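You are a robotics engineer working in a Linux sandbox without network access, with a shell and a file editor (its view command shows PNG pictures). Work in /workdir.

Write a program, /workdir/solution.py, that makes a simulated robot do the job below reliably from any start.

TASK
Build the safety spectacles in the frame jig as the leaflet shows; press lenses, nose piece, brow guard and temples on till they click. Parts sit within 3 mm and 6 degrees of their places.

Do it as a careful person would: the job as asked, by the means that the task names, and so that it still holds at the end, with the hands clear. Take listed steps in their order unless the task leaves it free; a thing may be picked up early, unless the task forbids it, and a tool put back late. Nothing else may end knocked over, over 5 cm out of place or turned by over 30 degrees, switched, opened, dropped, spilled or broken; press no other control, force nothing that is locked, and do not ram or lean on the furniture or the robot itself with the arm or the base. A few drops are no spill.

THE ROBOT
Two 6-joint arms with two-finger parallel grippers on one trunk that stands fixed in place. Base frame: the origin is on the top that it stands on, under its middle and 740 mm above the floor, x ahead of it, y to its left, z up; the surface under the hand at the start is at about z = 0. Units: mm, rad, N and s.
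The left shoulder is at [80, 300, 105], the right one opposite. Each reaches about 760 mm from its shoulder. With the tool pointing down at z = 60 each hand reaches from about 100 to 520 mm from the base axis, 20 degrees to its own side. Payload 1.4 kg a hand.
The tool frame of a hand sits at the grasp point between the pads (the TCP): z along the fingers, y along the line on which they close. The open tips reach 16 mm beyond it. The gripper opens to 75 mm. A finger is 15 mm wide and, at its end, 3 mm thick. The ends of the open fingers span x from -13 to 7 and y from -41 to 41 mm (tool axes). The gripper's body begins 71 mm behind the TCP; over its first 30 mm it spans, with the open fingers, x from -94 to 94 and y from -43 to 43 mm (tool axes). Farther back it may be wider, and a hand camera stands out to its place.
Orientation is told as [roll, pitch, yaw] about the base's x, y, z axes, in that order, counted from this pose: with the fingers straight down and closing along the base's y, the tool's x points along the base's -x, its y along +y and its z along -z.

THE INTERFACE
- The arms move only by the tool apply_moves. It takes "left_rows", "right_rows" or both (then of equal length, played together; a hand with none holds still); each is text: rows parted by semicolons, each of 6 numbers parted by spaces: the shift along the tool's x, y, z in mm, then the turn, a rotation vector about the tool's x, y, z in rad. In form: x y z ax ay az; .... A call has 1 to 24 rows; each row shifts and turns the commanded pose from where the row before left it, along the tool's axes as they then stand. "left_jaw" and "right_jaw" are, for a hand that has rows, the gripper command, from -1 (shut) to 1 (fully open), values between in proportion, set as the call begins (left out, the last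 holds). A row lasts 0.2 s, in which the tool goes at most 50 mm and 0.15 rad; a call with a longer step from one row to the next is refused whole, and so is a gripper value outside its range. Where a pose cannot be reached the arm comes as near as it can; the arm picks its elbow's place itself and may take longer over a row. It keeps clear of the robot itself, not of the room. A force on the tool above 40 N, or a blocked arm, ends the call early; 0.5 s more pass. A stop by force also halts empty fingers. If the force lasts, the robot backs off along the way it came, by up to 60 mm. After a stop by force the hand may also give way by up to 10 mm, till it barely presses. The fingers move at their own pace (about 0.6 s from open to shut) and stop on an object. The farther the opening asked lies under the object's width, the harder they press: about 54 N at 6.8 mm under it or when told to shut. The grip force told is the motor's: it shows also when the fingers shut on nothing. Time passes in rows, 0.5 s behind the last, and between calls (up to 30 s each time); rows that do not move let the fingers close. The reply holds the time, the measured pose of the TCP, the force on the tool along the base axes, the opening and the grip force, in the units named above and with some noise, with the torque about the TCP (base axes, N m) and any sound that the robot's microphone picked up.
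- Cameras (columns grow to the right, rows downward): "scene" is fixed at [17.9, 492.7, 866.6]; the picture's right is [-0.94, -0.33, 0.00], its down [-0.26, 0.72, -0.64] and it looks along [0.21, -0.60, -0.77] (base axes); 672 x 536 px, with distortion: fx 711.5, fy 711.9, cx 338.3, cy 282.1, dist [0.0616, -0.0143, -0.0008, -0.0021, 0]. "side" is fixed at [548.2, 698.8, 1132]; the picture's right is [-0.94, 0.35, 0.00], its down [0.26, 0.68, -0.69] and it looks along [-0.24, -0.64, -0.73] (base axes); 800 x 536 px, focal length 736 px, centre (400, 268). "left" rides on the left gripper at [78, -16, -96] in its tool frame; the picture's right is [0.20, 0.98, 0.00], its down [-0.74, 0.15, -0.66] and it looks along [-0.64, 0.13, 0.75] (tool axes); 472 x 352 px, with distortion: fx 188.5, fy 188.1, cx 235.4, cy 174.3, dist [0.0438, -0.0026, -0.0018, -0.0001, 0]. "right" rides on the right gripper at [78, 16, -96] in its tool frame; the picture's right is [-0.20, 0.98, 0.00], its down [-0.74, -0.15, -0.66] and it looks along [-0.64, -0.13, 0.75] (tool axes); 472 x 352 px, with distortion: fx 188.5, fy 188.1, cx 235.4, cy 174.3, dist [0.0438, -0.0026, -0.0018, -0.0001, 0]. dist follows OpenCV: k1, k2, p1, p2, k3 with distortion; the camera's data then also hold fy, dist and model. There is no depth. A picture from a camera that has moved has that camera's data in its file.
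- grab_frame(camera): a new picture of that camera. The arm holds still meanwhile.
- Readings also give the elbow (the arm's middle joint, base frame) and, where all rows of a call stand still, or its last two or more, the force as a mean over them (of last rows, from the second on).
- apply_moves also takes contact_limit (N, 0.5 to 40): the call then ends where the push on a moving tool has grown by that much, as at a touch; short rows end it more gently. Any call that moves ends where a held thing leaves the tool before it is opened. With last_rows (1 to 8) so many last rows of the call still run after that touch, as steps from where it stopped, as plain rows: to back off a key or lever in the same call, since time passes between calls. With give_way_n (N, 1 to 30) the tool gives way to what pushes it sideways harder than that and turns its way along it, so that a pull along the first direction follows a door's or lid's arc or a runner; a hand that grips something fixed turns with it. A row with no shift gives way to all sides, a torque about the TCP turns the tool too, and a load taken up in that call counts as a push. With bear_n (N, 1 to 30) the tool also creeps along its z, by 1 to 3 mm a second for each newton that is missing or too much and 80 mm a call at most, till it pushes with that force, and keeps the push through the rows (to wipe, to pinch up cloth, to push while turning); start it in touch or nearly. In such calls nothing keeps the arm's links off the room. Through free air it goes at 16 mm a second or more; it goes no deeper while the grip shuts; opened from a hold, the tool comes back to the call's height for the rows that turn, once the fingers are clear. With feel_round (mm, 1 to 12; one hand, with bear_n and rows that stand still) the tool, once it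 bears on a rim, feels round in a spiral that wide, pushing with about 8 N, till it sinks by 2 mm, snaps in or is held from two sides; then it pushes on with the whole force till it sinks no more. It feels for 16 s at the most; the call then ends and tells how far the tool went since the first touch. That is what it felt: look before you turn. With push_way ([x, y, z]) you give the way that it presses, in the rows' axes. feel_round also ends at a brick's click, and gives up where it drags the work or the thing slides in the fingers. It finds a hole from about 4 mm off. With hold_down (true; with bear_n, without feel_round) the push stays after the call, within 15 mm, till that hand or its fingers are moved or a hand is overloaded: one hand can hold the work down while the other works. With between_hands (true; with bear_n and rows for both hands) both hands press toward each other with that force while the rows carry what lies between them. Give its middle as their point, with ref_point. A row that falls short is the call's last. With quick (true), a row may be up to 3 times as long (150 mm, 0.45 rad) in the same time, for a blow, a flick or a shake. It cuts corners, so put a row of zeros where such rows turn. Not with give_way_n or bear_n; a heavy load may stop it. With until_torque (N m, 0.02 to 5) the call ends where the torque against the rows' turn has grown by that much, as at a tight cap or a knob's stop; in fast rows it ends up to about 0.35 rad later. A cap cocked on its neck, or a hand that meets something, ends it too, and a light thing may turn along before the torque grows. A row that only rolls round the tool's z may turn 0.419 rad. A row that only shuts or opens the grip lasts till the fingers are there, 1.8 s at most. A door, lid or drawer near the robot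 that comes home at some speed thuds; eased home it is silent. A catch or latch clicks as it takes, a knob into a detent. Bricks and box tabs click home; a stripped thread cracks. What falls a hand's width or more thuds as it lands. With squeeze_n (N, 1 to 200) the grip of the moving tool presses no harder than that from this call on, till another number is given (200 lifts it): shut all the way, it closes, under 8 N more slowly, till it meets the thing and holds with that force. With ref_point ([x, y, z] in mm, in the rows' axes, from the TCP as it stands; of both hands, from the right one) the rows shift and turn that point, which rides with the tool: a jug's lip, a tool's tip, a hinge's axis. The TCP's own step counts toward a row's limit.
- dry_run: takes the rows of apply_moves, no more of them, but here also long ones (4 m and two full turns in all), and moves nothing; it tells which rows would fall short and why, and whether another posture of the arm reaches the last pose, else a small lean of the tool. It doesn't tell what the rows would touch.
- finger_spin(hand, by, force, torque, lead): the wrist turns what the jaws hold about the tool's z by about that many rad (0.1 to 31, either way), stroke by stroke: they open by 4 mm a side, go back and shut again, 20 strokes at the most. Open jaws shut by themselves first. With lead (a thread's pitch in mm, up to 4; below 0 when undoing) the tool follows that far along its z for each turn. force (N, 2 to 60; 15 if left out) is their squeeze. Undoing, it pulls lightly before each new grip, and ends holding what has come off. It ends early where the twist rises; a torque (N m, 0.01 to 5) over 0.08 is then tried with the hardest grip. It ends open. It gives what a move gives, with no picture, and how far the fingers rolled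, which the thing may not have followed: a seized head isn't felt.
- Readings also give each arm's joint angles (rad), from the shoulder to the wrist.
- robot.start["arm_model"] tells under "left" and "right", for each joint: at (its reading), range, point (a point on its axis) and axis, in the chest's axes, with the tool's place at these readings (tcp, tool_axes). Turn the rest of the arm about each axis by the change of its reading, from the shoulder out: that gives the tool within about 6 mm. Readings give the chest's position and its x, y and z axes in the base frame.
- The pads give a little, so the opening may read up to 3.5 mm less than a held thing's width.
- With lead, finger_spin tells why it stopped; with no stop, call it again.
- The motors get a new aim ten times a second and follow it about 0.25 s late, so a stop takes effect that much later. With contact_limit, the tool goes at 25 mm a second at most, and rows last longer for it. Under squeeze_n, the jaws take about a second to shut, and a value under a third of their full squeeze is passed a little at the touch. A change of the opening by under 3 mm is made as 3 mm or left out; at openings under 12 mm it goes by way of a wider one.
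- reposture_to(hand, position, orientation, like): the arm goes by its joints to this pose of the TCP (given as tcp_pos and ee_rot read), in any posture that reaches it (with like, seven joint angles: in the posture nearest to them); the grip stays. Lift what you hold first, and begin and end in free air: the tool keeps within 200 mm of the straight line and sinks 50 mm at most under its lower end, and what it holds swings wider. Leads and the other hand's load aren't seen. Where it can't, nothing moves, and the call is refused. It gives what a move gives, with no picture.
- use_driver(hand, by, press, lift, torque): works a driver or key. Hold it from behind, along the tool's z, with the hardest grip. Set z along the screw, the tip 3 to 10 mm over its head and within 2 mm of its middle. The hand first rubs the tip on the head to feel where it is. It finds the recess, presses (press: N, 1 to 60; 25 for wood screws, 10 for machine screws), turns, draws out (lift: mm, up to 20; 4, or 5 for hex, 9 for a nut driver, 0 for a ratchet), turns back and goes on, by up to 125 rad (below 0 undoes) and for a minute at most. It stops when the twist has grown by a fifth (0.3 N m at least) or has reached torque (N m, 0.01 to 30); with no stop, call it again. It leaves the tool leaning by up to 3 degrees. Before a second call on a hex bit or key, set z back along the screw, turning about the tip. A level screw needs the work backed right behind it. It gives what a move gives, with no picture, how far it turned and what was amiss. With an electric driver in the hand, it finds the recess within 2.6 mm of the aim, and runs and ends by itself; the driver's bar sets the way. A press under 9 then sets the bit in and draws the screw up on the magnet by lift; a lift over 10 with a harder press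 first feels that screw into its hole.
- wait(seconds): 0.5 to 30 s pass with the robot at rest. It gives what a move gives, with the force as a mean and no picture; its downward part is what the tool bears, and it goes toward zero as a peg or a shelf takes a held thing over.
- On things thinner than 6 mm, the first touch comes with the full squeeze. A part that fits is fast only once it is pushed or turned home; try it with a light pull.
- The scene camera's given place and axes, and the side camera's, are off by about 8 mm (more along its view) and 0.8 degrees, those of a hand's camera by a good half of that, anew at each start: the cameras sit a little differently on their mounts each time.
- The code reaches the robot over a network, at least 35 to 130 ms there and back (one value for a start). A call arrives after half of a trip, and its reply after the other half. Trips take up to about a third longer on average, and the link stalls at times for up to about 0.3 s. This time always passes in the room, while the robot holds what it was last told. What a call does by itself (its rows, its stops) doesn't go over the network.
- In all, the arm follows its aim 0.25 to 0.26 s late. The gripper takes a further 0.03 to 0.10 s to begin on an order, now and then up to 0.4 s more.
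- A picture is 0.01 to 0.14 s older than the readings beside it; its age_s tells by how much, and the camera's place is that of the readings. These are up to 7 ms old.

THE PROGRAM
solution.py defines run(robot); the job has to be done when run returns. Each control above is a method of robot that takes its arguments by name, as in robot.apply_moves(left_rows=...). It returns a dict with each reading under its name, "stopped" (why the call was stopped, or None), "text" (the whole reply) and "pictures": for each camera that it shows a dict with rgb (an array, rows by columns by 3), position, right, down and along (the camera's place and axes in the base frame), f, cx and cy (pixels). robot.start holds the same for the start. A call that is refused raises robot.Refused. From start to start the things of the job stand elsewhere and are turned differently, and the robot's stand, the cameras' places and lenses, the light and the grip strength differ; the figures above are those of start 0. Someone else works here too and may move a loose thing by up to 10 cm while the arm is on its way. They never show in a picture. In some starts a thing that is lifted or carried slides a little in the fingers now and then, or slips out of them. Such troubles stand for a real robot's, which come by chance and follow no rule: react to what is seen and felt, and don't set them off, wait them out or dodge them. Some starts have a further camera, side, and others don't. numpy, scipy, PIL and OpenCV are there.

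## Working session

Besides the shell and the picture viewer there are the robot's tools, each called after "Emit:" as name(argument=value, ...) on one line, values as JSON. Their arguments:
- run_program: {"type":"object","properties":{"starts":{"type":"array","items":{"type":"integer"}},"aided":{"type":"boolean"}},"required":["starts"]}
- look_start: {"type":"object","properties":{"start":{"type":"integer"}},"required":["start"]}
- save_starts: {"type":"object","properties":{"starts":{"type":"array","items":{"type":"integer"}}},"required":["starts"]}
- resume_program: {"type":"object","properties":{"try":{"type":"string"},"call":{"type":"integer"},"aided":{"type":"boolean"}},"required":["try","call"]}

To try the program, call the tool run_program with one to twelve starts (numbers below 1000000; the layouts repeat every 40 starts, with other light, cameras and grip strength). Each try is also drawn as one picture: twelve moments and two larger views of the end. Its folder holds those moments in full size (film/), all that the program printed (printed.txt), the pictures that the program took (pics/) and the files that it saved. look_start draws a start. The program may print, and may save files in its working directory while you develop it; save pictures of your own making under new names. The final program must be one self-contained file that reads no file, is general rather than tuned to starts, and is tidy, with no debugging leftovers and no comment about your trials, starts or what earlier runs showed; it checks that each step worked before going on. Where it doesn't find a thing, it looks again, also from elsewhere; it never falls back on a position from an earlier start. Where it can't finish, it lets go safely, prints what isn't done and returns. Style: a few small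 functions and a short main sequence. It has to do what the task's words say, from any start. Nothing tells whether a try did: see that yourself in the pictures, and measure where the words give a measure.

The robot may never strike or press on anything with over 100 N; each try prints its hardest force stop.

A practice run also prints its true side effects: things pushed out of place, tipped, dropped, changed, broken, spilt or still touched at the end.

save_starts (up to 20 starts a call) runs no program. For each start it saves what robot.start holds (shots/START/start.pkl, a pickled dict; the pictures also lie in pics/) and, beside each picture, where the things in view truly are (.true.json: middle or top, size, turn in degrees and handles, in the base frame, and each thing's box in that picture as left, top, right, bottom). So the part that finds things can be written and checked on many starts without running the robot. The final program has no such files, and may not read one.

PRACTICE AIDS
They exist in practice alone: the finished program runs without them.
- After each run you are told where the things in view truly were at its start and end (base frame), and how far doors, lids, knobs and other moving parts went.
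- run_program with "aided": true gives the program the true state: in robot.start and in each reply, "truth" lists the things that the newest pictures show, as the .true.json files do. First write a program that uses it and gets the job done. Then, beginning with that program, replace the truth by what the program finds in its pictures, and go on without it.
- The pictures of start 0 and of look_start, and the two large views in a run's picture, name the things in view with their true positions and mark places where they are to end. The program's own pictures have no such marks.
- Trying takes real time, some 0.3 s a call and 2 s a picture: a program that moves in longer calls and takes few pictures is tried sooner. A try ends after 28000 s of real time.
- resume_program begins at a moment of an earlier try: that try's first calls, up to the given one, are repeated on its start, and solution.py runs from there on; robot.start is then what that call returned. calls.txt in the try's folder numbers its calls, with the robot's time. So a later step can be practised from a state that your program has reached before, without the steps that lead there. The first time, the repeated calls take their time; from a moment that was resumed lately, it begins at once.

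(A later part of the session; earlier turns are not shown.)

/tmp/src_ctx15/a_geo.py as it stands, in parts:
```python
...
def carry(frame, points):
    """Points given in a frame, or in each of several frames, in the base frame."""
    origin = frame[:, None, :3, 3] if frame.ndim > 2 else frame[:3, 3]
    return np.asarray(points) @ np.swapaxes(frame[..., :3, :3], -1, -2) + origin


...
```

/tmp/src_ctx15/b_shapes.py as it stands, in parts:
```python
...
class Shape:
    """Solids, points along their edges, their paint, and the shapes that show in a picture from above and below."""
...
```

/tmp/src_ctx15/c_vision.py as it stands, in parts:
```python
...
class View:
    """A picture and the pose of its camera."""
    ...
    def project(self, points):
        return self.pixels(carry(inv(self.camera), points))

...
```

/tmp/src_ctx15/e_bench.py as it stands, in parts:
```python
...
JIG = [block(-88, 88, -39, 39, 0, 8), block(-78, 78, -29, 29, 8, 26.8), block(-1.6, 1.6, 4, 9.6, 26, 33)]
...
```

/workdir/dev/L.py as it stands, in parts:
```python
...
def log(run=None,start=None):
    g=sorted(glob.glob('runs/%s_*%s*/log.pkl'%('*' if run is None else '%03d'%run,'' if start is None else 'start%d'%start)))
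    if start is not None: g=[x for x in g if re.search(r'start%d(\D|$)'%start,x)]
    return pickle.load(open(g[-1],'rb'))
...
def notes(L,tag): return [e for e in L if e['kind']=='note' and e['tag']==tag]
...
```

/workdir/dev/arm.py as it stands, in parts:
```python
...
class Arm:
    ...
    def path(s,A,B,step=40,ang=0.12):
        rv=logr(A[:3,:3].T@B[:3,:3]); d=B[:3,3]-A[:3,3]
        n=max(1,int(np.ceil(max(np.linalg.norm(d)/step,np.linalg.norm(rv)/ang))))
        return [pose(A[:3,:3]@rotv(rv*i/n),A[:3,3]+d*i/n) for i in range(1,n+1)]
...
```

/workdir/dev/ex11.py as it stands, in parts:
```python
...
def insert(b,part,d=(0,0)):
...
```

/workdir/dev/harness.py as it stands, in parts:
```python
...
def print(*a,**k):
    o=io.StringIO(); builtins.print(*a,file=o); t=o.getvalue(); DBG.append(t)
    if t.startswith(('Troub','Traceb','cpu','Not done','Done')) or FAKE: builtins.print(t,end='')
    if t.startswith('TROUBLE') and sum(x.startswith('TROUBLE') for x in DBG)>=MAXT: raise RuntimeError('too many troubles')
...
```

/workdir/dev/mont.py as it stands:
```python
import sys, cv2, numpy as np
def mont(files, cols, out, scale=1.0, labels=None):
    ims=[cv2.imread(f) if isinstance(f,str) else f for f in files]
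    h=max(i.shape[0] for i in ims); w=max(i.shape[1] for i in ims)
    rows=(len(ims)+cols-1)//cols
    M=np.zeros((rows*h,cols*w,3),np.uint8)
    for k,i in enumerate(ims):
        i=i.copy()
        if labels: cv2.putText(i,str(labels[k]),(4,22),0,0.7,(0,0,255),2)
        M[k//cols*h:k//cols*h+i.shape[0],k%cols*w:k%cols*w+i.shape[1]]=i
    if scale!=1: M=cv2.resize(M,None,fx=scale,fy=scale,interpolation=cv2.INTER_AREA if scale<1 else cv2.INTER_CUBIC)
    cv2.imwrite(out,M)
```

```bash
cd /workdir; cat src/d_arm.py
```

```text
# ---------------------------------------------------------------- arms

JOINTS = [0, 1, 3, 4, 5, 6]
SHOULDER, WRIST = np.eye(6)[1], np.array([0, 0, 0, 1, 1, 1])
GAIN = np.array([80, 80, 80, 10, 10, 10]) * 1e3  # N mm for each rad that a joint is off its aim
DRAG = np.array([5, 6, 14, 13, 12, 12]) * 1e-3  # rad by which friction keeps an unloaded joint behind its aim
WRIST_BALLS = np.array([(80, 0, -104, 30), (77, 0, -131, 38), (0, 0, -112, 46), (0, 0, -145, 38),
                        (0, 42, -85, 22), (0, -42, -85, 22)], float)
LINK_RADIUS = 38
TIPS = shift(1.4, 0, 16)
FLEX = 0.6  # mm by which the arm gives, unseen by its joints, in a light touch


def lowest_tip(tool):
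    """Where the shut fingertips meet a level face."""
    return TIPS @ shift(x=-5.5 * np.clip(tool[2, 0] / 0.1, -1, 1))


def hand_balls(opening):
    """Centres and radii of balls that cover the wrist, the fingers and the palm."""
    loops = [a + (b - a) * t for solid in finger_solids(opening) for a, b in solid for t in (0, 1 / 3, 2 / 3, 0.99)]
    fingers = [np.linspace(loop[k], loop[k + 1], int(np.ptp(loop[:, 0]) ** 0.5) + 1) for loop in loops for k in (0, 2)]
    palm = [*product(np.linspace(-92, 40, 12), np.linspace(-1, 1, 7), [-71]),
            *product([-88], np.linspace(-1, 1, 9), [-62])]
    points = np.vstack(fingers + [(x, y * (26 + opening / 2 if x < 10 else 43), z) for x, y, z in palm])
    return np.vstack([WRIST_BALLS[:, :3], points]), np.r_[WRIST_BALLS[:, 3], 0.06 * (16 - points[:, 2])]


class Arm:
    """One arm. Its joint angles are the true ones as far as they are known: the readings plus bias."""

    def __init__(self, robot, side):
        self.robot, self.side, self.reply = robot, side, robot.start
        model, chest = robot.start["arm_model"][side], np.array(robot.start["chest position"])
        self.zero, self.limits, self.pivots, axes = (np.array(model[key], float)[JOINTS]
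                                                     for key in ("at", "range", "point", "axis"))
        self.pivots, self.axes = self.pivots + chest, axes / norm(axes, axis=1)[:, None]
        self.home = pose(Rotation.from_matrix(np.array(model["tool_axes"]).T).as_matrix(), model["tcp"] + chest)
        self.bias, self.base = np.zeros(6), np.eye(4)
        self.lags = {way: np.zeros(6) for way in (-1, 0, 1)}  # how far joints rest off their aim, by the way they came
        self.eye = inv(self.reading()) @ camera_pose(robot.start["pictures"][side])  # the camera's pose on the tool
        self.aim, self.synced = self.reading(), False  # the pose last sent, and whether the robot still aims at it
        self.other = None
        self.seen = []  # joint readings, and the frame's pose before the camera at them
        self.load = self.grip = self.held = None  # the part in the fingers, the grip meant, and its pose in the tool
        self.clicks = 0  # how often the present part was heard to snap in, less how often it popped out

    def move_base(self, move):
        """Takes on an error of the base's pose."""
        self.pivots, self.axes = carry(move, self.pivots), self.axes @ move[:3, :3].T
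        self.home, self.aim, self.base = move @ self.home, move @ self.aim, move @ self.base

    def chain(self, angles):
        """Tool poses, joint pivots and joint axes for rows of joint angles."""
        angles = np.atleast_2d(angles)
        links, pivots, axes = np.tile(np.eye(4), (len(angles), 1, 1)), [], []
        for change, pivot, axis in zip((angles - self.zero).T, self.pivots, self.axes):
            pivots.append(links[:, :3, :3] @ pivot + links[:, :3, 3])
            axes.append(links[:, :3, :3] @ axis)
            step = np.tile(np.eye(4), (len(angles), 1, 1))
            step[:, :3, :3] = Rotation.from_rotvec(change[:, None] * axis).as_matrix()
            step[:, :3, 3] = pivot - step[:, :3, :3] @ pivot
            links = links @ step
        return links @ self.home, np.stack(pivots, 1), np.stack(axes, 1)

    def tool(self, angles=None):
        return self.chain(self.angles() if angles is None else angles)[0][0]

    def rates(self, angles, point):
        """How a point that rides with the tool shifts and turns with each joint."""
        _, pivots, axes = self.chain(angles)
        return np.c_[np.cross(axes[0], point - pivots[0]), axes[0]].T

    def solve(self, tools, seed=None):
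        """Joint angles for tool poses, and how far they stay from their limits (negative: out of reach)."""
        tools = np.reshape(tools, (-1, 4, 4))
        angles = np.tile([0, 0.45, 1.4, 1.2, 1.57, 0] if seed is None else seed, (len(tools), 1))
        if seed is None:
            bearing = np.arctan2(*(tools[:, :2, 3] - 150 * tools[:, :2, 2] - self.pivots[0, :2]).T[::-1])
            angles[:, 0] = bearing * self.axes[0, 2]
            angles[:, 5] = (bearing - np.arctan2(-tools[:, 0, 1], tools[:, 1, 1])) * self.axes[0, 2]
        for _ in range(30):
            now, pivots, axes = self.chain(angles)
            miss = gap(tools, now) * [1, 1, 1, 200, 200, 200]
            if np.abs(miss).max() < 1e-3:
                break
            rates = np.concatenate([np.cross(axes, now[:, None, :3, 3] - pivots), 200 * axes], 2)
            step = np.linalg.solve(rates @ rates.transpose(0, 2, 1) + np.eye(6), rates @ miss[..., None])[..., 0]
            angles += step / np.maximum(1, np.abs(step).max(1) / 0.4)[:, None]
        angles[:, 5] = (angles[:, 5] + np.pi) % (2 * np.pi) - np.pi
        room = np.minimum(angles - self.bias - self.limits[:, 0], self.limits[:, 1] - angles + self.bias).min(1)
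        room = np.minimum(room, np.minimum(2.7 - angles[:, 2], 1.3 - np.abs(angles[:, 4] - np.pi / 2)))
        return angles, np.where(norm(miss, axis=1) < 0.5, room, -1)

    def reach(self, tool):
        (angles,), (spare,) = self.solve(tool)
        if spare < 0:
            raise NoWay(f"out of the {self.side} arm's reach")
        return angles

    def reading(self):
        axes = Rotation.from_euler("xyz", self.reply[self.side + "_ee_rot"]).as_matrix()
        return self.base @ pose(axes, self.reply[self.side + "_tcp_pos"]) @ DOWN

    def angles(self):
        return self.solve(self.reading(), np.array(self.reply[self.side + "_joint angles"])[JOINTS])[0][0] + self.bias

    def opening(self):
        return self.reply[self.side + "_gripper_width"]

    def pinches(self):
        return self.reply[self.side + "_gripper_force"] > 3 and self.opening() > 0.4

    def body(self, angles, opening, loaded=True):
        """Centres and radii of balls that cover the links, the hand and its load."""
        tools, pivots, axes = self.chain(angles)
        forearm = pivots[:, 3] - pivots[:, 2]
        pivots = np.insert(pivots, 3, pivots[:, 2] - 0.27 * np.cross(axes[:, 2], forearm), 1)  # the forearm is cranked
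        points, radii = hand_balls(opening)
        load = carry(self.held, self.load.shape.points[::12]) if self.load and loaded else np.zeros((0, 3))
        links = np.stack([pivots[:, k] + (pivots[:, k + 1] - pivots[:, k]) * t
                          for k, count in enumerate((1, 5, 1, 6, 2)) for t in np.arange(count) / count], 1)
        return (np.hstack([links, carry(tools, np.vstack([points, load]))]),
                np.r_[np.full(15, LINK_RADIUS), radii, np.zeros(len(load))])

    def drag(self, angles):
        """How far friction keeps each joint behind its aim. The shoulder's grows as the arm reaches out."""
        return DRAG + SHOULDER * 3.5e-5 * norm((self.chain(angles)[1][0, 4] - self.pivots[0])[:2])

    def play(self, angles, opening=None, **options):
        """Sends the aim through rows of joint angles."""
        if opening is not None:
            options[self.side + "_jaw"] = float(np.clip(opening / 37.5 - 1, -1, 1))
        if not self.synced:
            self.resync()
        rows = []
        for aim in self.chain(np.array(angles) - self.bias + self.lags[0])[0]:
            step = gap(inv(self.aim) @ aim, np.eye(4))
            count = int(max(norm(step[:3]) / 48, norm(step[3:]) / 0.145)) + 1
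            back = Rotation.from_rotvec(np.outer(np.arange(count), -step[3:] / count))
            rows += [" ".join(f"{value:.5f}" for value in np.r_[moved, step[3:]] / count)
                     for moved in back.apply(step[:3])]
            self.aim = aim
        for first in range(0, len(rows), 24):
            problem = self.send(**{self.side + "_rows": "; ".join(rows[first:first + 24])}, **options)
            if problem:
                self.resync()
                raise (NoWay if problem == "out of reach" else Trouble)(f"{self.side} arm: {problem}")

    def send(self, **arguments):
        """Makes one call and tells what went wrong in it, if anything."""
        try:
            self.reply = self.other.reply = self.robot.apply_moves(**arguments)
        except self.robot.Refused as refusal:
            return str(refusal)
        stopped = self.listen(self.reply)["stopped"] or ""
        if self.load and ("left the tool" in stopped or self.opening() < 0.3 * self.grip.width):
            part, self.load = self.load, None
            part.place, part.last_at, part.lost = None, (self.tool() @ TIPS)[:3, 3] * [1, 1, 0], True
            return f"the {part.name} has slipped out"
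        return stopped or ("out of reach" if "out of reach" in self.reply["text"] else None)

    def listen(self, reply):
        heard = str(reply.get("heard"))
        self.clicks += heard.count("snap") - heard.count("pop")
        if reply.get("heard"): print("   heard", self.robot.n, heard)  #D
        return reply

    def resync(self):
        """Sets the robot's aim to the present pose, so that it is known. That shifts the other arm's aim too."""
        self.aim, self.synced, self.other.synced = self.reading(), True, False
        at, turned, like = (self.reply[f"{self.side}_{key}"] for key in ("tcp_pos", "ee_rot", "joint angles"))
        with suppress(self.robot.Refused):
            reply = self.robot.reposture_to(hand=self.side, position=at, orientation=turned, like=like)
            self.reply = self.listen(reply)

    def between(self, start, goal, pace):
        """Joint angles on the way from start to goal, so many mm apart."""
        probe = self.chain(np.linspace(start, goal, 9))[0]
        steps = gap(probe[1:], probe[:-1])
        length = 8 * max(norm(steps[:, :3], axis=1).max(), 250 * norm(steps[:, 3:], axis=1).max())
        return list(np.linspace(start, goal, int(length / pace) + 2)[1:])

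    def ways_out(self, angles):
        """Joint angles at which the tool is drawn back or lifted from where it is at these."""
        tool = self.tool(angles)
        steps = product((30, 60, 100), (UP, -tool[:3, 2], 0.6 * (UP - tool[:3, 2]), 0.7 * (tool[:3, 0] - tool[:3, 2])))
        ends, spare = self.solve([shift(*length * way) @ tool for length, way in steps], angles)
        return ends[spare > 0.03]

    def within_limits(self, angles):
        return np.clip(angles, *(self.limits.T + self.bias + [[0.035], [-0.035]]))

    def glide(self, tool, pace=8):
        """Moves the tool on a straight line, aiming past the joints' friction."""
        start = self.angles()
        here = self.tool(start)
        step = gap(tool, here)
        count = int(max(norm(step[:3]), 200 * norm(step[3:])) / pace) + 1
        way, spare = self.solve([twist(here, step * t) for t in np.linspace(0, 1, count + 1)[1:]], start)
        if spare.min() < -0.25:
            raise NoWay(f"out of the {self.side} arm's reach")
        way = self.within_limits(way)
        way += self.drag(way[-1]) * np.clip((way[-1] - start) / 0.004, -1, 1)
        self.play([*way, way[-1]])

    def rise(self, height, pace=8):
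        self.glide(shift(z=height) @ self.tool(), pace)

    def jaws(self, opening, squeeze=200):
        """Opens or shuts the fingers and waits till they rest. The squeeze is not raised on what they let go."""
        self.play([self.angles()] * 4, opening, **{} if self.pinches() else {"squeeze_n": squeeze})
        for _ in range(5):
            before = self.opening()
            if abs(before - opening) < 1:
                break
            self.play([self.angles()] * 2)
            if abs(self.opening() - before) < 0.3:
                break

    def landing(self, angles, rider, level):
        """The joint angles after the shoulder alone has taken a pose that rides with the tool to a level."""
        for _ in range(3):
            point = (self.tool(angles) @ rider)[:3, 3]
            angles = angles + SHOULDER * (level - point[2]) / self.rates(angles, point)[2, 1]
        return angles

    def nudge(self, goal, joints=1, clear=UP):
        """Sets some joints finely. They stick, so each takes a run-up, from the clear side, and its lag is learnt."""
        drag = self.drag(goal)
        ways = joints * np.where(clear @ self.rates(goal, (self.tool(goal) @ TIPS)[:3, 3])[:3] > 50, -1, 1)
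        back = goal - ways * (1.7 * drag + 0.007)
        ahead = goal + ways * drag + sum(self.lags[way] * (ways == way) for way in (-1, 1))
        self.play([back, back, ahead, ahead])
        miss = np.clip(goal - self.angles(), -0.006, 0.006)
        for way, lags in self.lags.items():
            self.lags[way] = np.clip(lags + 0.2 * miss * ((ways == way) | (way == 0)), -0.008, 0.008)

    def hover(self, tool, rider, height):
        """Joint angles from which the shoulder alone, sinking the rider by that height, takes the tool to a pose."""
        return self.landing(self.reach(tool), rider, (tool @ rider)[2, 3] + height)

    def line_up(self, rider, goal, within, clear=UP):
        """Sets the wrist so that a landing takes the rider to within so many mm of the goal."""
        rest = self.angles()
        for attempt in range(6):
            landing = self.landing(self.angles(), rider, goal[2, 3])
            place = self.tool(landing) @ rider
            rates = self.rates(landing, place[:3, 3])
            rates = (rates - np.outer(rates[:, 1], rates[2] / rates[2, 1]))[[0, 1, 5], 3:]
            change = np.r_[0, 0, 0, np.linalg.solve(rates, gap(goal, place)[[0, 1, 5]])]
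            joints = WRIST * (np.abs(change) > within * (1 + attempt / 4) / np.array([1, 1, 1, 240, 190, 35]))
            if not attempt: miss = gap(goal, place)[[0, 1, 5]] * [1, 1, 57.3]  #D
            if not joints.any():
                break
            self.nudge(np.where(WRIST, self.angles() + joints * np.clip(change, -0.04, 0.04), rest), joints, clear)
        print("     line", self.robot.n, attempt, miss, gap(goal, place)[[0, 1, 5]] * [1, 1, 57.3], (self.lags[0] * 1e3).round(), (self.lags[1] * 1e3).round())  #D

    def level(self, rider):
        return (self.tool() @ rider)[2, 3]

    def land(self, rider, level):
        """Takes the rider to a level by the shoulder alone, while friction holds the other joints."""
        start = self.angles()
        goal = self.landing(start, rider, level)
        drag = SHOULDER * self.drag(goal) * np.sign(goal - start)
        self.play([angles + drag for angles in self.between(start, goal, 2) + [goal]])

    def settle(self, rider, level):
        """Lands the rider at a level, and again from above if it has come to rest far from it. Tells how far it is."""
        for attempt in range(3):
            if attempt:
                self.land(rider, level + 8)
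            self.land(rider, level)
            print("     settle", self.robot.n, round(self.level(rider) - level, 2))  #D
            if abs(self.level(rider) - level) < 2:
                break
        return self.level(rider) - level

    def feel(self, rider, high, low):
        """Lands the rider at ever lower levels. Tells whether something has held it up."""
        start = self.angles()
        step = -0.008 * self.rates(start, (self.tool() @ rider)[:3, 3])[2, 1]
        self.land(rider, high)
        for level in np.arange(high - step, low - 2 * step, -step):
            before = self.level(rider)
            self.play([self.landing(start, rider, level) + SHOULDER * self.drag(start)] * 2)
            print("      feel", self.robot.n, round(before, 2), round(level, 1), round(self.level(rider), 2), self.reply[self.side + "_wrist_force"])  #D
            if self.level(rider) > max(level + 1.4 * step, before - 0.4 * step):
                return True
            if self.level(rider) < low:
                break
        return False

    def push(self, start, rider, force):
        """Bears straight down with about that force on a rider that is held up at these joint angles."""
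        strain = SHOULDER * self.drag(start) - force * self.rates(start, (self.tool(start) @ rider)[:3, 3])[2] / GAIN
        self.play([start + strain * share for share in (0.8, 0.9, 1, 1)])

    def look(self):
        picture = self.listen(self.robot.grab_frame(camera=self.side))["pictures"][self.side]
        return View(picture, self.tool() @ self.eye)
```

```bash
cd /workdir; cat dev/sn.py | head -30; python dev/sn.py 035 60 zoom=2 158 168 177 194; ls runs/035_start60/film | head -20
```

```text
"""montage of snaps: python dev/sn.py RUN START [zoom=Z] [n1 n2 ..|list]"""
from L import *
L=log(int(sys.argv[1]),int(sys.argv[2])); N=notes(L,'snap'); P={p.name:p for p in all_parts()}; ims=[]; lab=[]; A=sys.argv[3:]; z=2.5; W=380; bare='bare' in A
for a in A:
    if a.startswith('zoom='): z=float(a[5:])
if 'list' in A: print([(e['n'],e['part'],len(e['views']),e['label']) for e in N]); sys.exit()
want=[]
for a in A:
    if a[0].isdigit(): want+=list(range(int(a.split('-')[0]),int(a.split('-')[-1])+1))
for e in N:
    if e['n'] not in want: continue
    for p in e['views']:
        v=View(p,p['camera']); sh=P[e['part']].shape if e['part'] else FRAME; c=v.project(carry(e['place'],[sh.middle*[1,1,0 if e['part'] else 1]+[0,0,5]]))[0]
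        M=np.array([[z,0,W/2-z*c[0]],[0,z,W/2-z*c[1]]]); im=cv2.warpAffine(p['rgb'][...,::-1],M,(W,W),flags=cv2.INTER_CUBIC); im=(255*(im/255.)**.7).astype(np.uint8)
        hid=v.mask([(finger_solids(w),T) for w,T in e['hands']]); w,T=e['hands'][0]
        for s_,pl,col,h in((sh,e['place'],(0,0,255),hid),(Shape(FRAME.solids+HINGE[1:2]+mirrored(HINGE[1:2])+JIG[2:]),e['frame'],(0,255,0),hid|v.mask([(sh.solids,e['place'])])),(Shape(finger_solids(w),spacing=3),T,(255,255,0),hid*0)):
            for u in ([] if bare else v.outline(s_,pl,h)[1]): x,y=np.round(M@[*u,1]).astype(int); cv2.rectangle(im,(x,y),(x+1,y),col,-1)
        ims.append(im); lab.append(f"{e['n']} {e['label']}")
mont(ims,min(4,len(ims)),'v/s.png',1,lab)
00_0s.png
01_38s.png
02_93s.png
03_129s.png
04_187s.png
05_264s.png
06_412s.png
07_589s.png
08_727s.png
09_875s.png
10_1095s.png
11_1234s.png
```

```bash
cd /workdir; cat src/b_shapes.py src/e_bench.py
```

```text
# ---------------------------------------------------------------- paints

def tints(colours):
    """Red and blue against green, and the green itself."""
    logs = np.log(colours + 8)
    return logs[..., 0] - logs[..., 1], logs[..., 2] - logs[..., 1], colours[..., 1]


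# tone falls from 1 to 0 across a thing's edge; patch tells where a colour is plainly the thing's
Paint = namedtuple("Paint", "tone patch")
NAVY = Paint(lambda red, blue, green: 0.4 * ramp(blue - red, -0.05, 0.3) + 0.6 * ramp(green, 190, 60),
             lambda red, blue, green: (blue > 0.14) & (green < 90))
BLACK = Paint(lambda red, blue, green: ramp(green, 170, 50) * (1 - 0.6 * ramp(blue, 0.15, 0.4)),
              lambda red, blue, green: (abs(blue - 0.03) < 0.125) & (abs(red) < 0.1) & (green < 100))
GREY = Paint(lambda red, blue, green: ramp(green, 125, 60), None)
WHITE = Paint(lambda red, blue, green: ramp(green, 50, 130), None)
YELLOW = Paint(lambda red, blue, green: ramp(-blue, 0.15, 0.7) * ramp(red, 0.5, 0.35),
               lambda red, blue, green: (blue < -0.35) & (red < 0.3) & (red > 0))
ORANGE = Paint(lambda red, blue, green: ramp(red, 0.1, 0.5), lambda red, blue, green: red > 0.33)
SKY = Paint(lambda red, blue, green: ramp(blue, 0.01, 0.2), lambda red, blue, green: (blue > 0.11) & (green > 72))
GLOSSY_NAVY = Paint(lambda red, blue, green: 0.5 * ramp(blue, 0.02, 0.3) + 0.5 * ramp(green, 190, 60),
                    lambda red, blue, green: (blue > 0.085) & (red > -0.06) & (green < 135))
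NAVY_AND_ORANGE = Paint(lambda *tint: np.maximum(GLOSSY_NAVY.tone(*tint), ORANGE.tone(*tint)),
                        lambda *tint: NAVY.patch(*tint) | GLOSSY_NAVY.patch(*tint) | ORANGE.patch(*tint))

# ---------------------------------------------------------------- shapes
# Parts are drawn as they sit in the frame: x along the brow, y toward the brow, z up.

def oblong(x0, x1, y0, y1):
    return np.array([[x0, y0], [x1, y0], [x1, y1], [x0, y1]], float)


def strip(start, end, width):
    start, end = np.array(start), np.array(end)
    side = (end - start)[::-1] * [1, -1] / norm(end - start) * width / 2
    return np.array([start - side, start + side, end + side, end - side])


def rounded(corners, radii, steps=4):
    corners, outline = np.array(corners, float), []
    for k, radius in enumerate(np.broadcast_to(radii, len(corners))):
        back, on = (leg / norm(leg) for leg in corners[[k - 1, (k + 1) % len(corners)]] - corners[k])
        half = np.arccos(back @ on) / 2
        middle = (back + on) / norm(back + on) / np.sin(half)
        for t in np.linspace(0, 1, steps + 1 if radius else 1):
            ray = (back * (1 - t) + on * t) / np.tan(half) - middle
            outline.append(corners[k] + radius * (middle + ray / norm(ray)))
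    return np.array(outline)


def prism(outline, low, high, holes=(), axes=(0, 1, 2)):
    """A solid as pairs of matching loops: its outline first, then its holes."""
    return [[np.c_[loop, np.full(len(loop), level)][:, axes] for level in (low, high)] for loop in (outline, *holes)]


def mirrored(solids, axis=0):
    return [[[loop * (1 - 2 * np.eye(3)[axis]) for loop in pair] for pair in solid] for solid in solids]


class Shape:
    """Solids, points along their edges, their paint, and the shapes that show in a picture from above and below."""

    def __init__(self, solids, paint=None, spacing=1.5, marks=(), faces=None):
        self.solids, self.paint, self.faces = solids, paint, faces or [[self, *marks]] * 2
        pairs = [pair for solid in solids for pair in solid]
        starts = np.vstack([np.vstack([a, b, a]) for a, b in pairs])
        edges = np.vstack([np.vstack([np.roll(a, -1, 0), np.roll(b, -1, 0), b]) for a, b in pairs]) - starts
        lengths = norm(edges, axis=1)
        counts = np.maximum(1, np.round(lengths / spacing)).astype(int)
        along = np.concatenate([(np.arange(n) + 0.5) / n for n in counts])
        self.points = np.repeat(starts, counts, 0) + np.repeat(edges, counts, 0) * along[:, None]
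        self.directions = np.repeat(edges / lengths[:, None], counts, 0)
        self.low, self.high = starts.min(0), starts.max(0)
        self.middle, self.size = (self.low + self.high) / 2, norm(self.high - self.low)

    def shown(self, place, view):
        return self.faces[int((inv(place) @ view.camera)[2, 3] < 0)]


FRAME_TOP = 26.85


def frame_solids():
    half = rounded([(0, -0.8), (9.1, -0.8), (15.9, -25), (59.7, -25), (62.4, 6.2), (73.7, 6.2), (73.7, 25), (0, 25)],
                   [0, 0, 13, 13, 0, 0, 0, 0])[1:-1]
    outline = np.vstack([half, half[::-1] * [-1, 1]])
    corners = np.array([(11.5, 13.2), (20.4, -18.9), (54.2, -18.9), (56.9, 13.2)])
    opening = rounded(corners, 6.9)
    seat = rounded((corners - corners.mean(0)) * 1.13 + corners.mean(0), 8.9)
    side = [prism(oblong(64.5, 73.7, 6.2, 25), 26.8, 30), prism(oblong(66, 72, 9, 21), 35.2, 37.5),
            prism(rounded(oblong(28.3, 31.7, 19.3, 22.7), 1.6, 1), 26.8, 32)]
    return [prism(outline, 22, 24.2, [opening, opening * [-1, 1]]),
            prism(outline, 24.2, FRAME_TOP, [seat, seat * [-1, 1]])] + side + mirrored(side)


def lens_shape(side):
    outline = rounded([(-26, 18), (-16.2, -17.8), (21, -17.8), (24, 18)], 8.8) * [side, 1]
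    label = Shape([prism(oblong(7.1, 17.1, 3.1, 13.1) * [side, 1], 6.1, 6.11)], WHITE, 0.8)
    top, bottom = (Shape([prism(outline, level, level + 0.01)], BLACK) for level in (5.8, 0.2))
    return Shape([prism(outline, 0, 6)], BLACK, faces=[[top, label], [bottom]])


def nose_solids():
    leg = [prism(strip((4.54, -4.3), (9.95, -20.3), 3), 0, 12)]
    return [prism(rounded(oblong(-6, 6, -6.2, 6), 0.8, 2), 0, 12)] + leg + mirrored(leg)


def guard_solids():
    lengths = (np.linspace(start, start + 26, 4) for start in (-52, -26, 0, 26))
    return [prism(np.vstack([np.c_[x, 12.3 + 6.7 * (x / 52) ** 2], [(x[-1], 0), (x[0], 0)]]), -4, 4, axes=(0, 2, 1))
            for x in lengths]


def shield_shape(side):
    outline = rounded([(6.9, 0), (6.9, 42), (-8.9, 42), (-34.2, 13.8), (-34.2, 0)], [0, 3, 3, 3, 0], 2)
    plate = prism(outline, 4.2 * side, 5.8 * side, axes=(2, 0, 1))
    collar = prism(oblong(-3.3, 4.2, -5.85, 5.85) * [side, 1], 0, 5.6)
    return Shape([plate, collar], SKY, 1, marks=[Shape([collar], SKY, 0.4)])


def temple_solids():
    sideways = (2, 0, 1)
    return [prism(oblong(-3.1, 3.1, -5.7, 5.7), 0, 14),
            prism(np.array([(-5.6, 14), (5.6, 14), (3.1, 76), (-3.1, 76)]), -2.1, 2.1, axes=sideways),
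            prism(oblong(-3.6, 3.6, 76, 94), -2.8, 2.8, axes=sideways),
            prism(strip((-1.4, 93), (-16.9, 118), 7.7), -2.8, 2.8, axes=sideways)]


def finger_solids(opening):
    """Both fingers in the tool frame: at each z their far and near x, inner y, and near and far outer y."""
    levels = [(16, -4.2, 6.8, 0, 2.45, 1.3), (0, -17.9, 7, 0, 5.2, 4.2),
              (-12, -28.4, 7.3, 0.7, 7.2, 6), (-58, -72, 7.8, 3.6, 26, 19.5)]
    loops = [np.array([(far, inner, z), (near, inner, z), (near, outer, z), (far, rear, z)]) + (0, opening / 2, 0)
             for z, far, near, inner, outer, rear in levels]
    finger = [[[a, b]] for a, b in zip(loops, loops[1:])]
    return finger + mirrored(finger, 1)


def palm_solids(opening):
    return [prism(oblong(-92, 9, -26 - opening / 2, 26 + opening / 2), -74, -58),
            prism(oblong(-42, 42, -43, 43), -105, -70)]


FRAME = Shape(frame_solids(), NAVY)
RIGHT_LENS, LEFT_LENS = lens_shape(1), lens_shape(-1)
NOSE = Shape(nose_solids(), YELLOW, 1)
GUARD = Shape(guard_solids(), ORANGE)
RIGHT_SHIELD, LEFT_SHIELD = shield_shape(1), shield_shape(-1)
TEMPLE = Shape(temple_solids(), NAVY_AND_ORANGE, 1, marks=[Shape(temple_solids()[2:], ORANGE, 1)])


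# ---------------------------------------------------------------- parts

# The tool's pose in the part's frame, the part's width there, and by how much the fingers come at it askew.
Grip = namedtuple("Grip", "tool width cost skew", defaults=[np.eye(4)])
ACROSS_X, ACROSS_Y, ACROSS_Z = turn(z=90) @ DOWN, DOWN, turn(x=90) @ DOWN
UPRIGHT, UPSIDE_DOWN = [np.eye(4)], [turn(y=180)]
ROUGH, DIAGONAL = 20, 40  # the costs of a grip that only serves to move a part, and of one on its corners
ON_EDGE, ON_SIDE = [turn(x=90), turn(x=-90)], [turn(y=90), turn(y=-90)]


def block(*sides):
    return prism(oblong(*sides[:4]), *sides[4:])


def boxes(solids, place):
    """Each solid's bounding box, as the way into its frame and its half sizes."""
    corners = [np.vstack(solid[0]) for solid in solids]
    return [(inv(place @ shift(*(each.min(0) + each.max(0)) / 2)), np.ptp(each, axis=0) / 2) for each in corners]


def clearance(blocks, centres, radii=0):
    """How far each row of balls stays from the boxes."""
    room = np.full(centres.shape[:-2], np.inf)
    for inward, half in blocks:
        outside = np.abs(carry(inward, centres)) - half
        distance = norm(np.maximum(outside, 0), axis=-1) + np.minimum(outside.max(-1), 0)
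        room = np.minimum(room, (distance - radii).min(-1))
    return room


def on_table(shape, place):
    return shift(z=-carry(place, shape.points)[:, 2].min()) @ place


def pinches(shape, point, facing, width, cost, pitches=range(0, 360, 10)):
    """The grips with the fingertips at a point in which nothing wider comes between the fingers."""
    for pitch, roll in product(pitches, (0, 180)):
        tool = shift(*point) @ facing @ turn(y=pitch) @ turn(z=roll) @ inv(TIPS)
        x, y, z = carry(inv(tool), shape.points).T
        between = (z < 17) & (x < 8) & (x > 0.86 * (z - 16) - 5.5)
        if (np.abs(y[between]) < width / 2 + 0.8).all() and (z > -52).all():
            yield Grip(tool, width, cost)


class Part:
    """A part and its seat in the frame.

    Its feet meet the peg or rim at entry mm over the seat, and it is on once they have sunk from there by sink.
    A low part is then pressed on its crown. spots tell where it may be pinched, turns how it may lie, stages how it
    may be set down to be taken anew, and stand is the board that it waits on.
    """

    def __init__(self, name, shape, seat, entry, sink, spots, turns, stages=(), feet=((0, 0, 0),), crown=None,
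                 stand=(), squeeze=200, clicks=True):
        self.name, self.shape, self.seat, self.entry, self.sink = name, shape, shift(*seat), entry, sink
        self.feet, self.crown, self.stand, self.squeeze, self.clicks = feet, crown, stand, squeeze, clicks
        self.rests, self.stages = ([on_table(shape, each) for each in ways] for ways in (turns, stages))
        self.place = self.last_at = None  # last_at: the point on the table over which it was last known to be
        self.fitted = self.handled = self.lost = False
        self.jammed = False  # it was pressed where it lies and did not click
        self.misses = 0  # picks in a row that have failed
        self.tried = []  # where beside its seat it has been set down in the present grip
        self.grips = [grip for spot in spots for grip in pinches(shape, *spot)]

    def middle(self):
        return carry(self.place, self.shape.middle)

    def stands(self):
        """Whether it is still on its board."""
        return bool(self.stand) and not self.handled

    def ways_to_lie(self):
        on_stand = [shift(z=-self.stand[0][0][0][0, 2])] if self.stand else []
        return on_stand if self.stands() else on_stand + self.rests

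    def settled(self, place):
        """The nearest pose in which it lies in one of its ways, at its own level if that is plainly higher."""
        rests = [flat(place @ inv(rest)) @ rest for rest in self.ways_to_lie()]
        rest = min(rests, key=lambda rest: sum(apart(rest, place)))
        off = carry(place, self.shape.middle) - carry(rest, self.shape.middle)
        return shift(*off * [1, 1, off[2] > 5 and not self.stands()]) @ rest


def lens(name, shape, side):
    spots = [((x * side, 0, z), ACROSS_Y, 35.8, x / 20 + z / 4) for x in (5, 8) for z in (2.3, 3)]
    spots += [((x * side, 0, 3), ACROSS_Y, 35.8, ROUGH) for x in (-6, 0, 13)]
    spots += [((x, 0, 3), ACROSS_Z, 6, ROUGH) for x in (-14, 14)]
    spots += [((0, 0, 3), turn(z=5 * side) @ ACROSS_X, 47, ROUGH + 3)]
    feet = [(x * side, -17.8, 0) for x in (-9, 14)]
    stand = [block(-46, 46, -42, 150, -20, -12), block(-11, 11, -11, 11, -12, -1)]
    return Part(name, shape, (35 * side, -2.85, 24.2), 1.7, 0, spots, UPRIGHT + UPSIDE_DOWN, UPRIGHT, feet, 5.6, stand)


def nose_piece():
    spots = [((0, y, z), ACROSS_X, 12, abs(z - 5) / 3 + y / 2) for y in (0, 2, 4) for z in (5, 7)]
    spots += [((x, y, 6), ACROSS_Z, 12, ROUGH + abs(x) / 2) for x, y in ((0, -2), (0, 2), (8, -15), (-8, -15))]
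    spots += [((0, -14, z), ACROSS_X, 22.8, ROUGH + 1) for z in (4, 8)]
    for yaw, y in product(range(15, 180, 15), (-6, -1, 4)):
        points = carry(turn(z=-yaw), NOSE.points)
        span = points[np.abs(points[:, 1] - y) < 6, 0]
        middle = carry(turn(z=yaw), ((span.min() + span.max()) / 2, y, 5))
        width, pitches = np.ptp(span), (-30, -15, 0, 15, 30, 180)
        spots.append((middle, turn(z=yaw) @ ACROSS_X, width, DIAGONAL + width / 10, pitches))
    turns = UPRIGHT + [turn(x=-90), turn(y=90) @ turn(z=-12), turn(y=-90) @ turn(z=12)]
    return Part("nose piece", NOSE, (0, 6.8, 26.85), 6.15, 2, spots, turns, turns + UPSIDE_DOWN, crown=12, squeeze=16)


def brow_guard():
    spots = [((x, 0, 6), ACROSS_Y, 8, abs(abs(x) - 22) / 10) for x in (-42, -27, -22, 22, 27, 42)]
    spots += [((x, y, 6.4), ACROSS_Z, 12.8, 1) for x in (-8, 0, 8) for y in (-1.5, 1.5)]
    turns = UPRIGHT + UPSIDE_DOWN + ON_EDGE
    return Part("brow guard", GUARD, (0, 21, 26.85), 5.15, 2.2, spots, turns, (), [(-30, 0, 0), (30, 0, 0)], 12.3)


PEG = [block(-46, 46, -40, 40, -8, 0), block(-1.3, 1.3, -3, 3, 0, 12)]


def shield(name, shape, side):
    spots = [((5 * side, y, z), ACROSS_X, 1.6, cost)
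             for y, z, cost in ((-2, 26, 0), (-8, 18, 1), (-20, 10, 2), (-27, 7, ROUGH), (0, 36, ROUGH))]
    spots += [((5 * side, -13.6, 5), ACROSS_Y, 41.1, ROUGH + 4), ((4.5 * side, 2, 21), ACROSS_Z, 42, ROUGH),
              ((side, 0, 2.8), ACROSS_Z, 5.6, ROUGH), ((side, 0, 2.8), ACROSS_Y, 11.7, ROUGH)]
    on_collar = turn(y=-90 * side) @ twist(np.eye(4), np.array([0, 0, 0, 0, -0.183, -0.204]) * side)
    turns = UPRIGHT + [turn(y=90 * side), on_collar, turn(y=-8 * side) @ turn(x=-90)]
    return Part(name, shape, (69 * side, 15, 37.5), 20.5, 5, spots, turns, UPRIGHT, stand=PEG, clicks=False)


def temple(name, side):
    spots = [((0, 0, z), ACROSS_X, 4.2, cost)
             for z, cost in ((45, 0), (60, 0.75), (22, ROUGH), (32, ROUGH), (70, ROUGH))]
    spots += [((0, 0, z), ACROSS_Y, 12.3 - z / 12.4, ROUGH) for z in (22, 32, 45, 60, 70)]
    spots += [((0, 0, z), ACROSS_Y, width, ROUGH + 4) for z, width in ((7, 11.4), (85, 7.2))]
    spots += [((0, 0, z), ACROSS_X, width, ROUGH + 4) for z, width in ((7, 6.2), (85, 5.6))]
    return Part(name, TEMPLE, (69 * side, 15, 44.5), 13.5, 5, spots, ON_SIDE + [turn(x=-91.5), turn(x=83)], stand=PEG)


def all_parts():
    """The parts in the leaflet's order."""
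    return [lens("right lens", RIGHT_LENS, 1), lens("left lens", LEFT_LENS, -1), nose_piece(), brow_guard(),
            shield("right shield", RIGHT_SHIELD, 1), shield("left shield", LEFT_SHIELD, -1),
            temple("right temple", 1), temple("left temple", -1)]


# ---------------------------------------------------------------- the bench

# Fixed things around the frame, in its axes.
HINGE = [block(64.5, 73.7, 6.2, 25, 26, 37.5), block(67.7, 70.3, 12.1, 17.9, 37, 58), block(28, 32, 19, 23, 26, 32)]
JIG = [block(-88, 88, -39, 39, 0, 8), block(-78, 78, -29, 29, 8, 26.8), block(-1.6, 1.6, 4, 9.6, 26, 33)]
JIG_STOPS = [block(31, 45, -34, -25.3, 8, 26.8), block(-45, -31, -34, -25.3, 8, 26.8)]
ROOM = [block(-2000, 2000, -2000, 2000, -100, 0), block(-2000, 2000, 390, 500, 0, 900),
        block(330, 500, -2000, 2000, 0, 900),
        block(-900, -330, -150, 400, 0, 45), block(-900, -330, 185, 400, 0, 280)]
LEAFLET = boxes([block(-260, 260, -2, 330, -200, 0)], shift(y=186) @ turn(x=54))
UNSEEN = [block(105, 600, -200, 200, 0, 135), block(-600, -105, -200, 200, 0, 135)]
UNKNOWN = [block(0, 900, -900, 900, -100, 135), block(520, 900, -900, 900, 0, 280), block(0, 900, -600, -415, 0, 900)]
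BASES = [block(22, 98, 198, 402, 0, 12), block(22, 98, 262, 338, 0, 70)]
BASES += mirrored(BASES, 1)
MAST = [block(-30, 70, -50, 50, 0, 110), block(-10, 50, -30, 30, 0, 900)]


def between_bodies(body, other):
    """How far each pose of one arm's balls stays from the other arm's."""
    (centres, radii), ((fixed,), sizes) = body, other
    big = sizes > 10
    balls = norm(centres[:, :, None] - fixed[big], axis=3) - sizes[big]
    points = cKDTree(fixed[~big]).query(centres, distance_upper_bound=120)[0] - 3
    return (np.minimum(balls.min(2), points) - radii).min(1)


class Bench:
    """The two arms and what is known of the things around them."""

    def __init__(self, robot):
        self.robot, self.right, self.left = robot, Arm(robot, "right"), Arm(robot, "left")
        self.right.other, self.left.other = self.left, self.right
        self.parts = all_parts()
        self.frame = None
        self.unseen = UNSEEN  # where tall things may stand that are not yet found
        self.stands = {}
        self.dice = np.random.default_rng(0)

    def twins(self, part):
        return [twin for twin in self.parts if twin is not part and twin.shape.paint is part.shape.paint]

    def note(self, part, place):
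        part.place = place
        if part.stands() and place is not None:
            self.stands[part] = boxes(part.stand, place)

    def note_frame(self, place):
        self.frame = place
        for part in self.parts:
            part.place = place @ part.seat if part.fitted else part.place

    def blocks(self, without=None):
        if self.frame is None:
            return boxes(MAST + UNKNOWN, np.eye(4))
        blocks = boxes(JIG + ROOM + HINGE + mirrored(HINGE) + self.unseen, self.frame)
        blocks += boxes(MAST + BASES[::2], np.eye(4)) + sum(self.stands.values(), [])
        blocks += [(inward @ inv(self.frame), half) for inward, half in LEAFLET]
        for part in self.parts:
            if part.place is not None and part is not without:
                blocks += boxes(part.shape.solids, part.place)
            if part.lost and part is not without:  # it may have dropped onto its seat
                blocks += boxes(part.shape.solids, self.frame @ part.seat)
        return blocks

    def room(self, arm, angles, opening, without=None, other=None):
        """How far the arm stays from the things, from itself and from the other arm, for rows of joint angles."""
        centres, radii = arm.body(angles, opening, arm.load is not without)
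        own = (norm(centres[:, 15:, None] - centres[:, None, :6], axis=3).min(2) - radii[15:]).min(1) - LINK_RADIUS
        other = other or arm.other.body(arm.other.angles(), arm.other.opening())
        return np.min([clearance(self.blocks(without), centres[:, 3:], radii[3:]), own - 6,
                       between_bodies((centres, radii), other)], 0)

    def route(self, arm, goal, opening, narrow=0):
        """Joint angles at the corners of a clear way to the goal. Ways branch out from both ends till two join.

        For so many mm from an end, the way may be as narrow as that end; then it has to widen.
        """
        start, dice = arm.angles(), self.dice
        ends, tips = self.room(arm, [start, goal], opening) - 1, arm.chain([start, goal])[0][:, None, :3, 3]

        def clear(one, other):
            way = np.array(arm.between(one, other, 12))
            beyond = np.maximum(norm(arm.chain(way)[0][:, :3, 3] - tips, axis=2) - narrow, 0)
            need = np.minimum((ends[:, None] + 0.15 * beyond).min(0), 16)
            return all((self.room(arm, way[k::4], opening) >= need[k::4]).all() for k in (2, 0, 1, 3) if k < len(way))

        if clear(start, goal):
            return [start, goal]
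        trees, exits = ([[start]], [[goal]]), [list(dice.permutation(arm.ways_out(end))) for end in (start, goal)]
        for side in (0, 1) * 250:
            ways, onward = trees[side], trees[1 - side]
            way = ways[0 if exits[side] else dice.integers(len(ways))]
            lift = dice.uniform([-0.3, -1, -0.7, -0.7, -0.4, -0.4], [0.3, 0.2, 0.7, 0.7, 0.4, 0.4])
            step = (lift + dice.uniform(0, 1, 6) ** 2 * (onward[0][0] - way[-1])) * dice.uniform(0.1, 1)
            corner = exits[side].pop() if exits[side] else arm.within_limits(way[-1] + step)
            if clear(way[-1], corner):
                ways.append(way + [corner])
                for rest in sorted(onward, key=lambda rest: norm(rest[-1] - corner) * dice.uniform(1, 2))[:3]:
                    if clear(corner, rest[-1]):
                        return (ways[-1] + rest[::-1])[::1 - 2 * side]
        if narrow < 100:
            return self.route(arm, goal, opening, narrow + 55)
        raise NoWay(f"no clear way for the {arm.side} arm")

    def travel(self, arm, goal):
        corners, rows = self.route(arm, goal, arm.opening()), []
        for start, end in zip(corners, corners[1:]):
            past = end + arm.drag(end) * np.clip((end - start) / 0.02, -1, 1)
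            rows += arm.between(start, past, 32) + [past] if (end != start).any() or not rows else []
        arm.play(rows)
        arm.synced = False

    def open(self, arm, opening):
        """Opens the empty fingers, higher up if they would meet something here."""
        for _ in range(3):
            if min(self.room(arm, [arm.angles()], each)[0] for each in np.linspace(arm.opening(), opening, 9)) > 6:
                break
            arm.rise(15)
        arm.jaws(opening)

    def parking(self, arm):
        """Joint angles at which an arm is out of the other's way and out of the cameras' view."""
        options = np.array([(swing, 0.1, 1.2, 0.8, np.pi / 2, 0) for swing in (-0.5, -0.25, 0, 0.1)])
        centres, radii = arm.body(options, 75, loaded=False)
        return options[np.argmax(np.minimum(clearance(self.blocks(), centres[:, 7:], radii[7:]), 30))]

    def parked(self, arm):
        return arm.body(self.parking(arm), 75, loaded=False)

    def park(self, arm):
        if np.abs(self.parking(arm) - arm.angles()).max() > 0.1:
            self.travel(arm, self.parking(arm))
```

View /workdir/v/s.png

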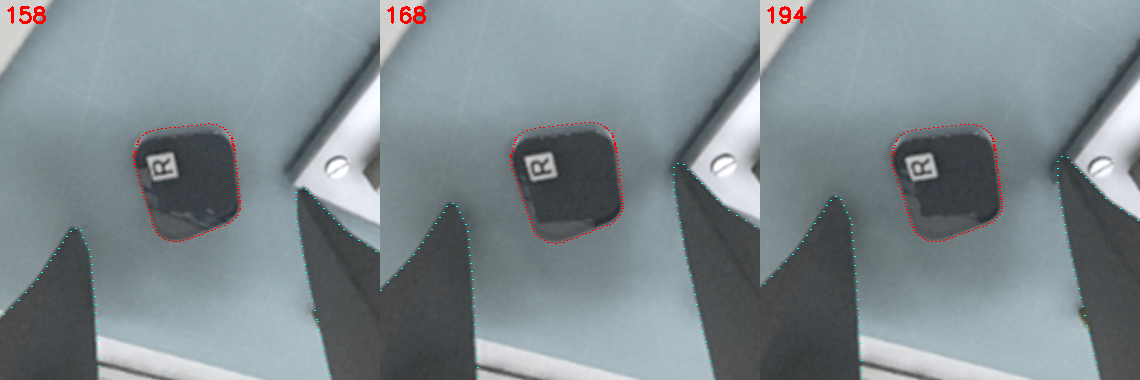

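```bash
cd /workdir; cat dev/L.py; cat > /tmp/o.py <<'E'
import sys; sys.path.insert(0,'dev')
from L import *
L=log(35,60); N=notes(L,'snap'); ims=[]
for e in N:
    if e['n'] not in (158,168,194,253): continue
    for p in e['views']:
        v=View(p,p['camera']); z=2
        im=cv2.resize(p['rgb'][...,::-1],None,fx=z,fy=z,interpolation=cv2.INTER_CUBIC)
        for sol,col in ((JIG[:1],(0,0,255)),(JIG[1:2],(0,255,0))):
            for u in v.project(carry(e['frame'],Shape(sol,spacing=3).points)):
                x,y=np.round(u*z+z/2-.5).astype(int); cv2.circle(im,(int(x),int(y)),1,col,-1)
        w,T=e['hands'][0]
        print(e['n'],w,T[:3,3],e['frame'][:3,3], e['place'][:3,3], [carry(inv(e['frame'])@T,(1.4,s*w/2,16)) for s in (-1,1)])
        ims.append(im)
cv2.imwrite('v/s.png',np.vstack([np.hstack(ims[:2]),np.hstack(ims[2:4])]))
E
python /tmp/o.py
```

```text
import sys,glob,pickle,re,os,json; sys.path.insert(0,'dev')
exec(''.join(open(f).read() for f in sorted(glob.glob('src/*.py'))))
from mont import mont
np.set_printoptions(precision=2,suppress=True,linewidth=170)
def log(run=None,start=None):
    g=sorted(glob.glob('runs/%s_*%s*/log.pkl'%('*' if run is None else '%03d'%run,'' if start is None else 'start%d'%start)))
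    if start is not None: g=[x for x in g if re.search(r'start%d(\D|$)'%start,x)]
    return pickle.load(open(g[-1],'rb'))
class Still:
    def __init__(s,st): s.start=st
def notes(L,tag): return [e for e in L if e['kind']=='note' and e['tag']==tag]
def fmt(T,ref=np.eye(4)): return gap(inv(ref)@T,np.eye(4))*[1,1,1,57.3,57.3,57.3]
def fitsize(im,w,h): s=min(w/im.shape[1],h/im.shape[0]); return cv2.resize(im,None,fx=s,fy=s,interpolation=cv2.INTER_AREA if s<1 else cv2.INTER_CUBIC)
def sview(e,k=0): p=e['views'][k]; v=View(p,p['camera']); v.tool=e['hands'][0][1]; return v
def scover(e,v,extra=[]): return v.mask([(finger_solids(w)+palm_solids(w),T) for w,T in e['hands']]+extra)
def fshow(fit,k=0,z=4,W=380):
    s=fit.sights[k]; v=s.view; pts,nor,ed,cl=fit.matches[k]; pl=s.where(fit.values); c=v.project(carry(pl,[s.shape.middle]))[0]
    if len(pts): c=(v.project(carry(pl,pts)).min(0)+v.project(carry(pl,pts)).max(0))/2
    M=np.array([[z,0,W/2-z*c[0]],[0,z,W/2-z*c[1]]]); im=cv2.warpAffine(v.rgb.clip(0,255).astype(np.uint8)[...,::-1],M,(W,W),flags=cv2.INTER_CUBIC); im=(255*(im/255.)**.7).astype(np.uint8)
    for u,m,c_ in zip(v.project(carry(pl,pts)),fit.misses()[k],cl):
        x,y=np.round(M@[*u,1]).astype(int); cv2.rectangle(im,(x,y),(x+1,y+1),(0,255,0) if abs(m)<.8 and c_>.08 else (0,0,255) if c_>.08 else (255,0,255),-1)
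    return im
FORCE=False; DEG=np.array([1,1,1,57.3,57.3,57.3]); snap=lambda *a:None
158 74.6 [ 416.02 -218.52   38.31] [349.92 -85.74   0.  ] [ 414.07 -217.79   -2.21] [array([163.52,  87.35,  22.77]), array([103.88,  42.53,  21.75])]
168 75.0 [ 413.18 -218.14   26.83] [349.92 -85.74   0.  ] [ 412.48 -216.     -1.41] [array([163.86,  83.71,  11.14]), array([103.44,  39.28,  10.49])]
194 75.0 [ 410.27 -218.4    26.95] [349.92 -85.74   0.  ] [ 412.72 -216.23   -1.38] [array([163.98,  81.  ,  11.29]), array([103.87,  36.14,  10.58])]
253 74.6 [ 412.23 -220.72   31.45] [349.92 -85.74   0.  ] [ 412.9  -216.84   -1.34] [array([166.11,  83.05,  16.03]), array([106.55,  38.15,  14.84])]
```

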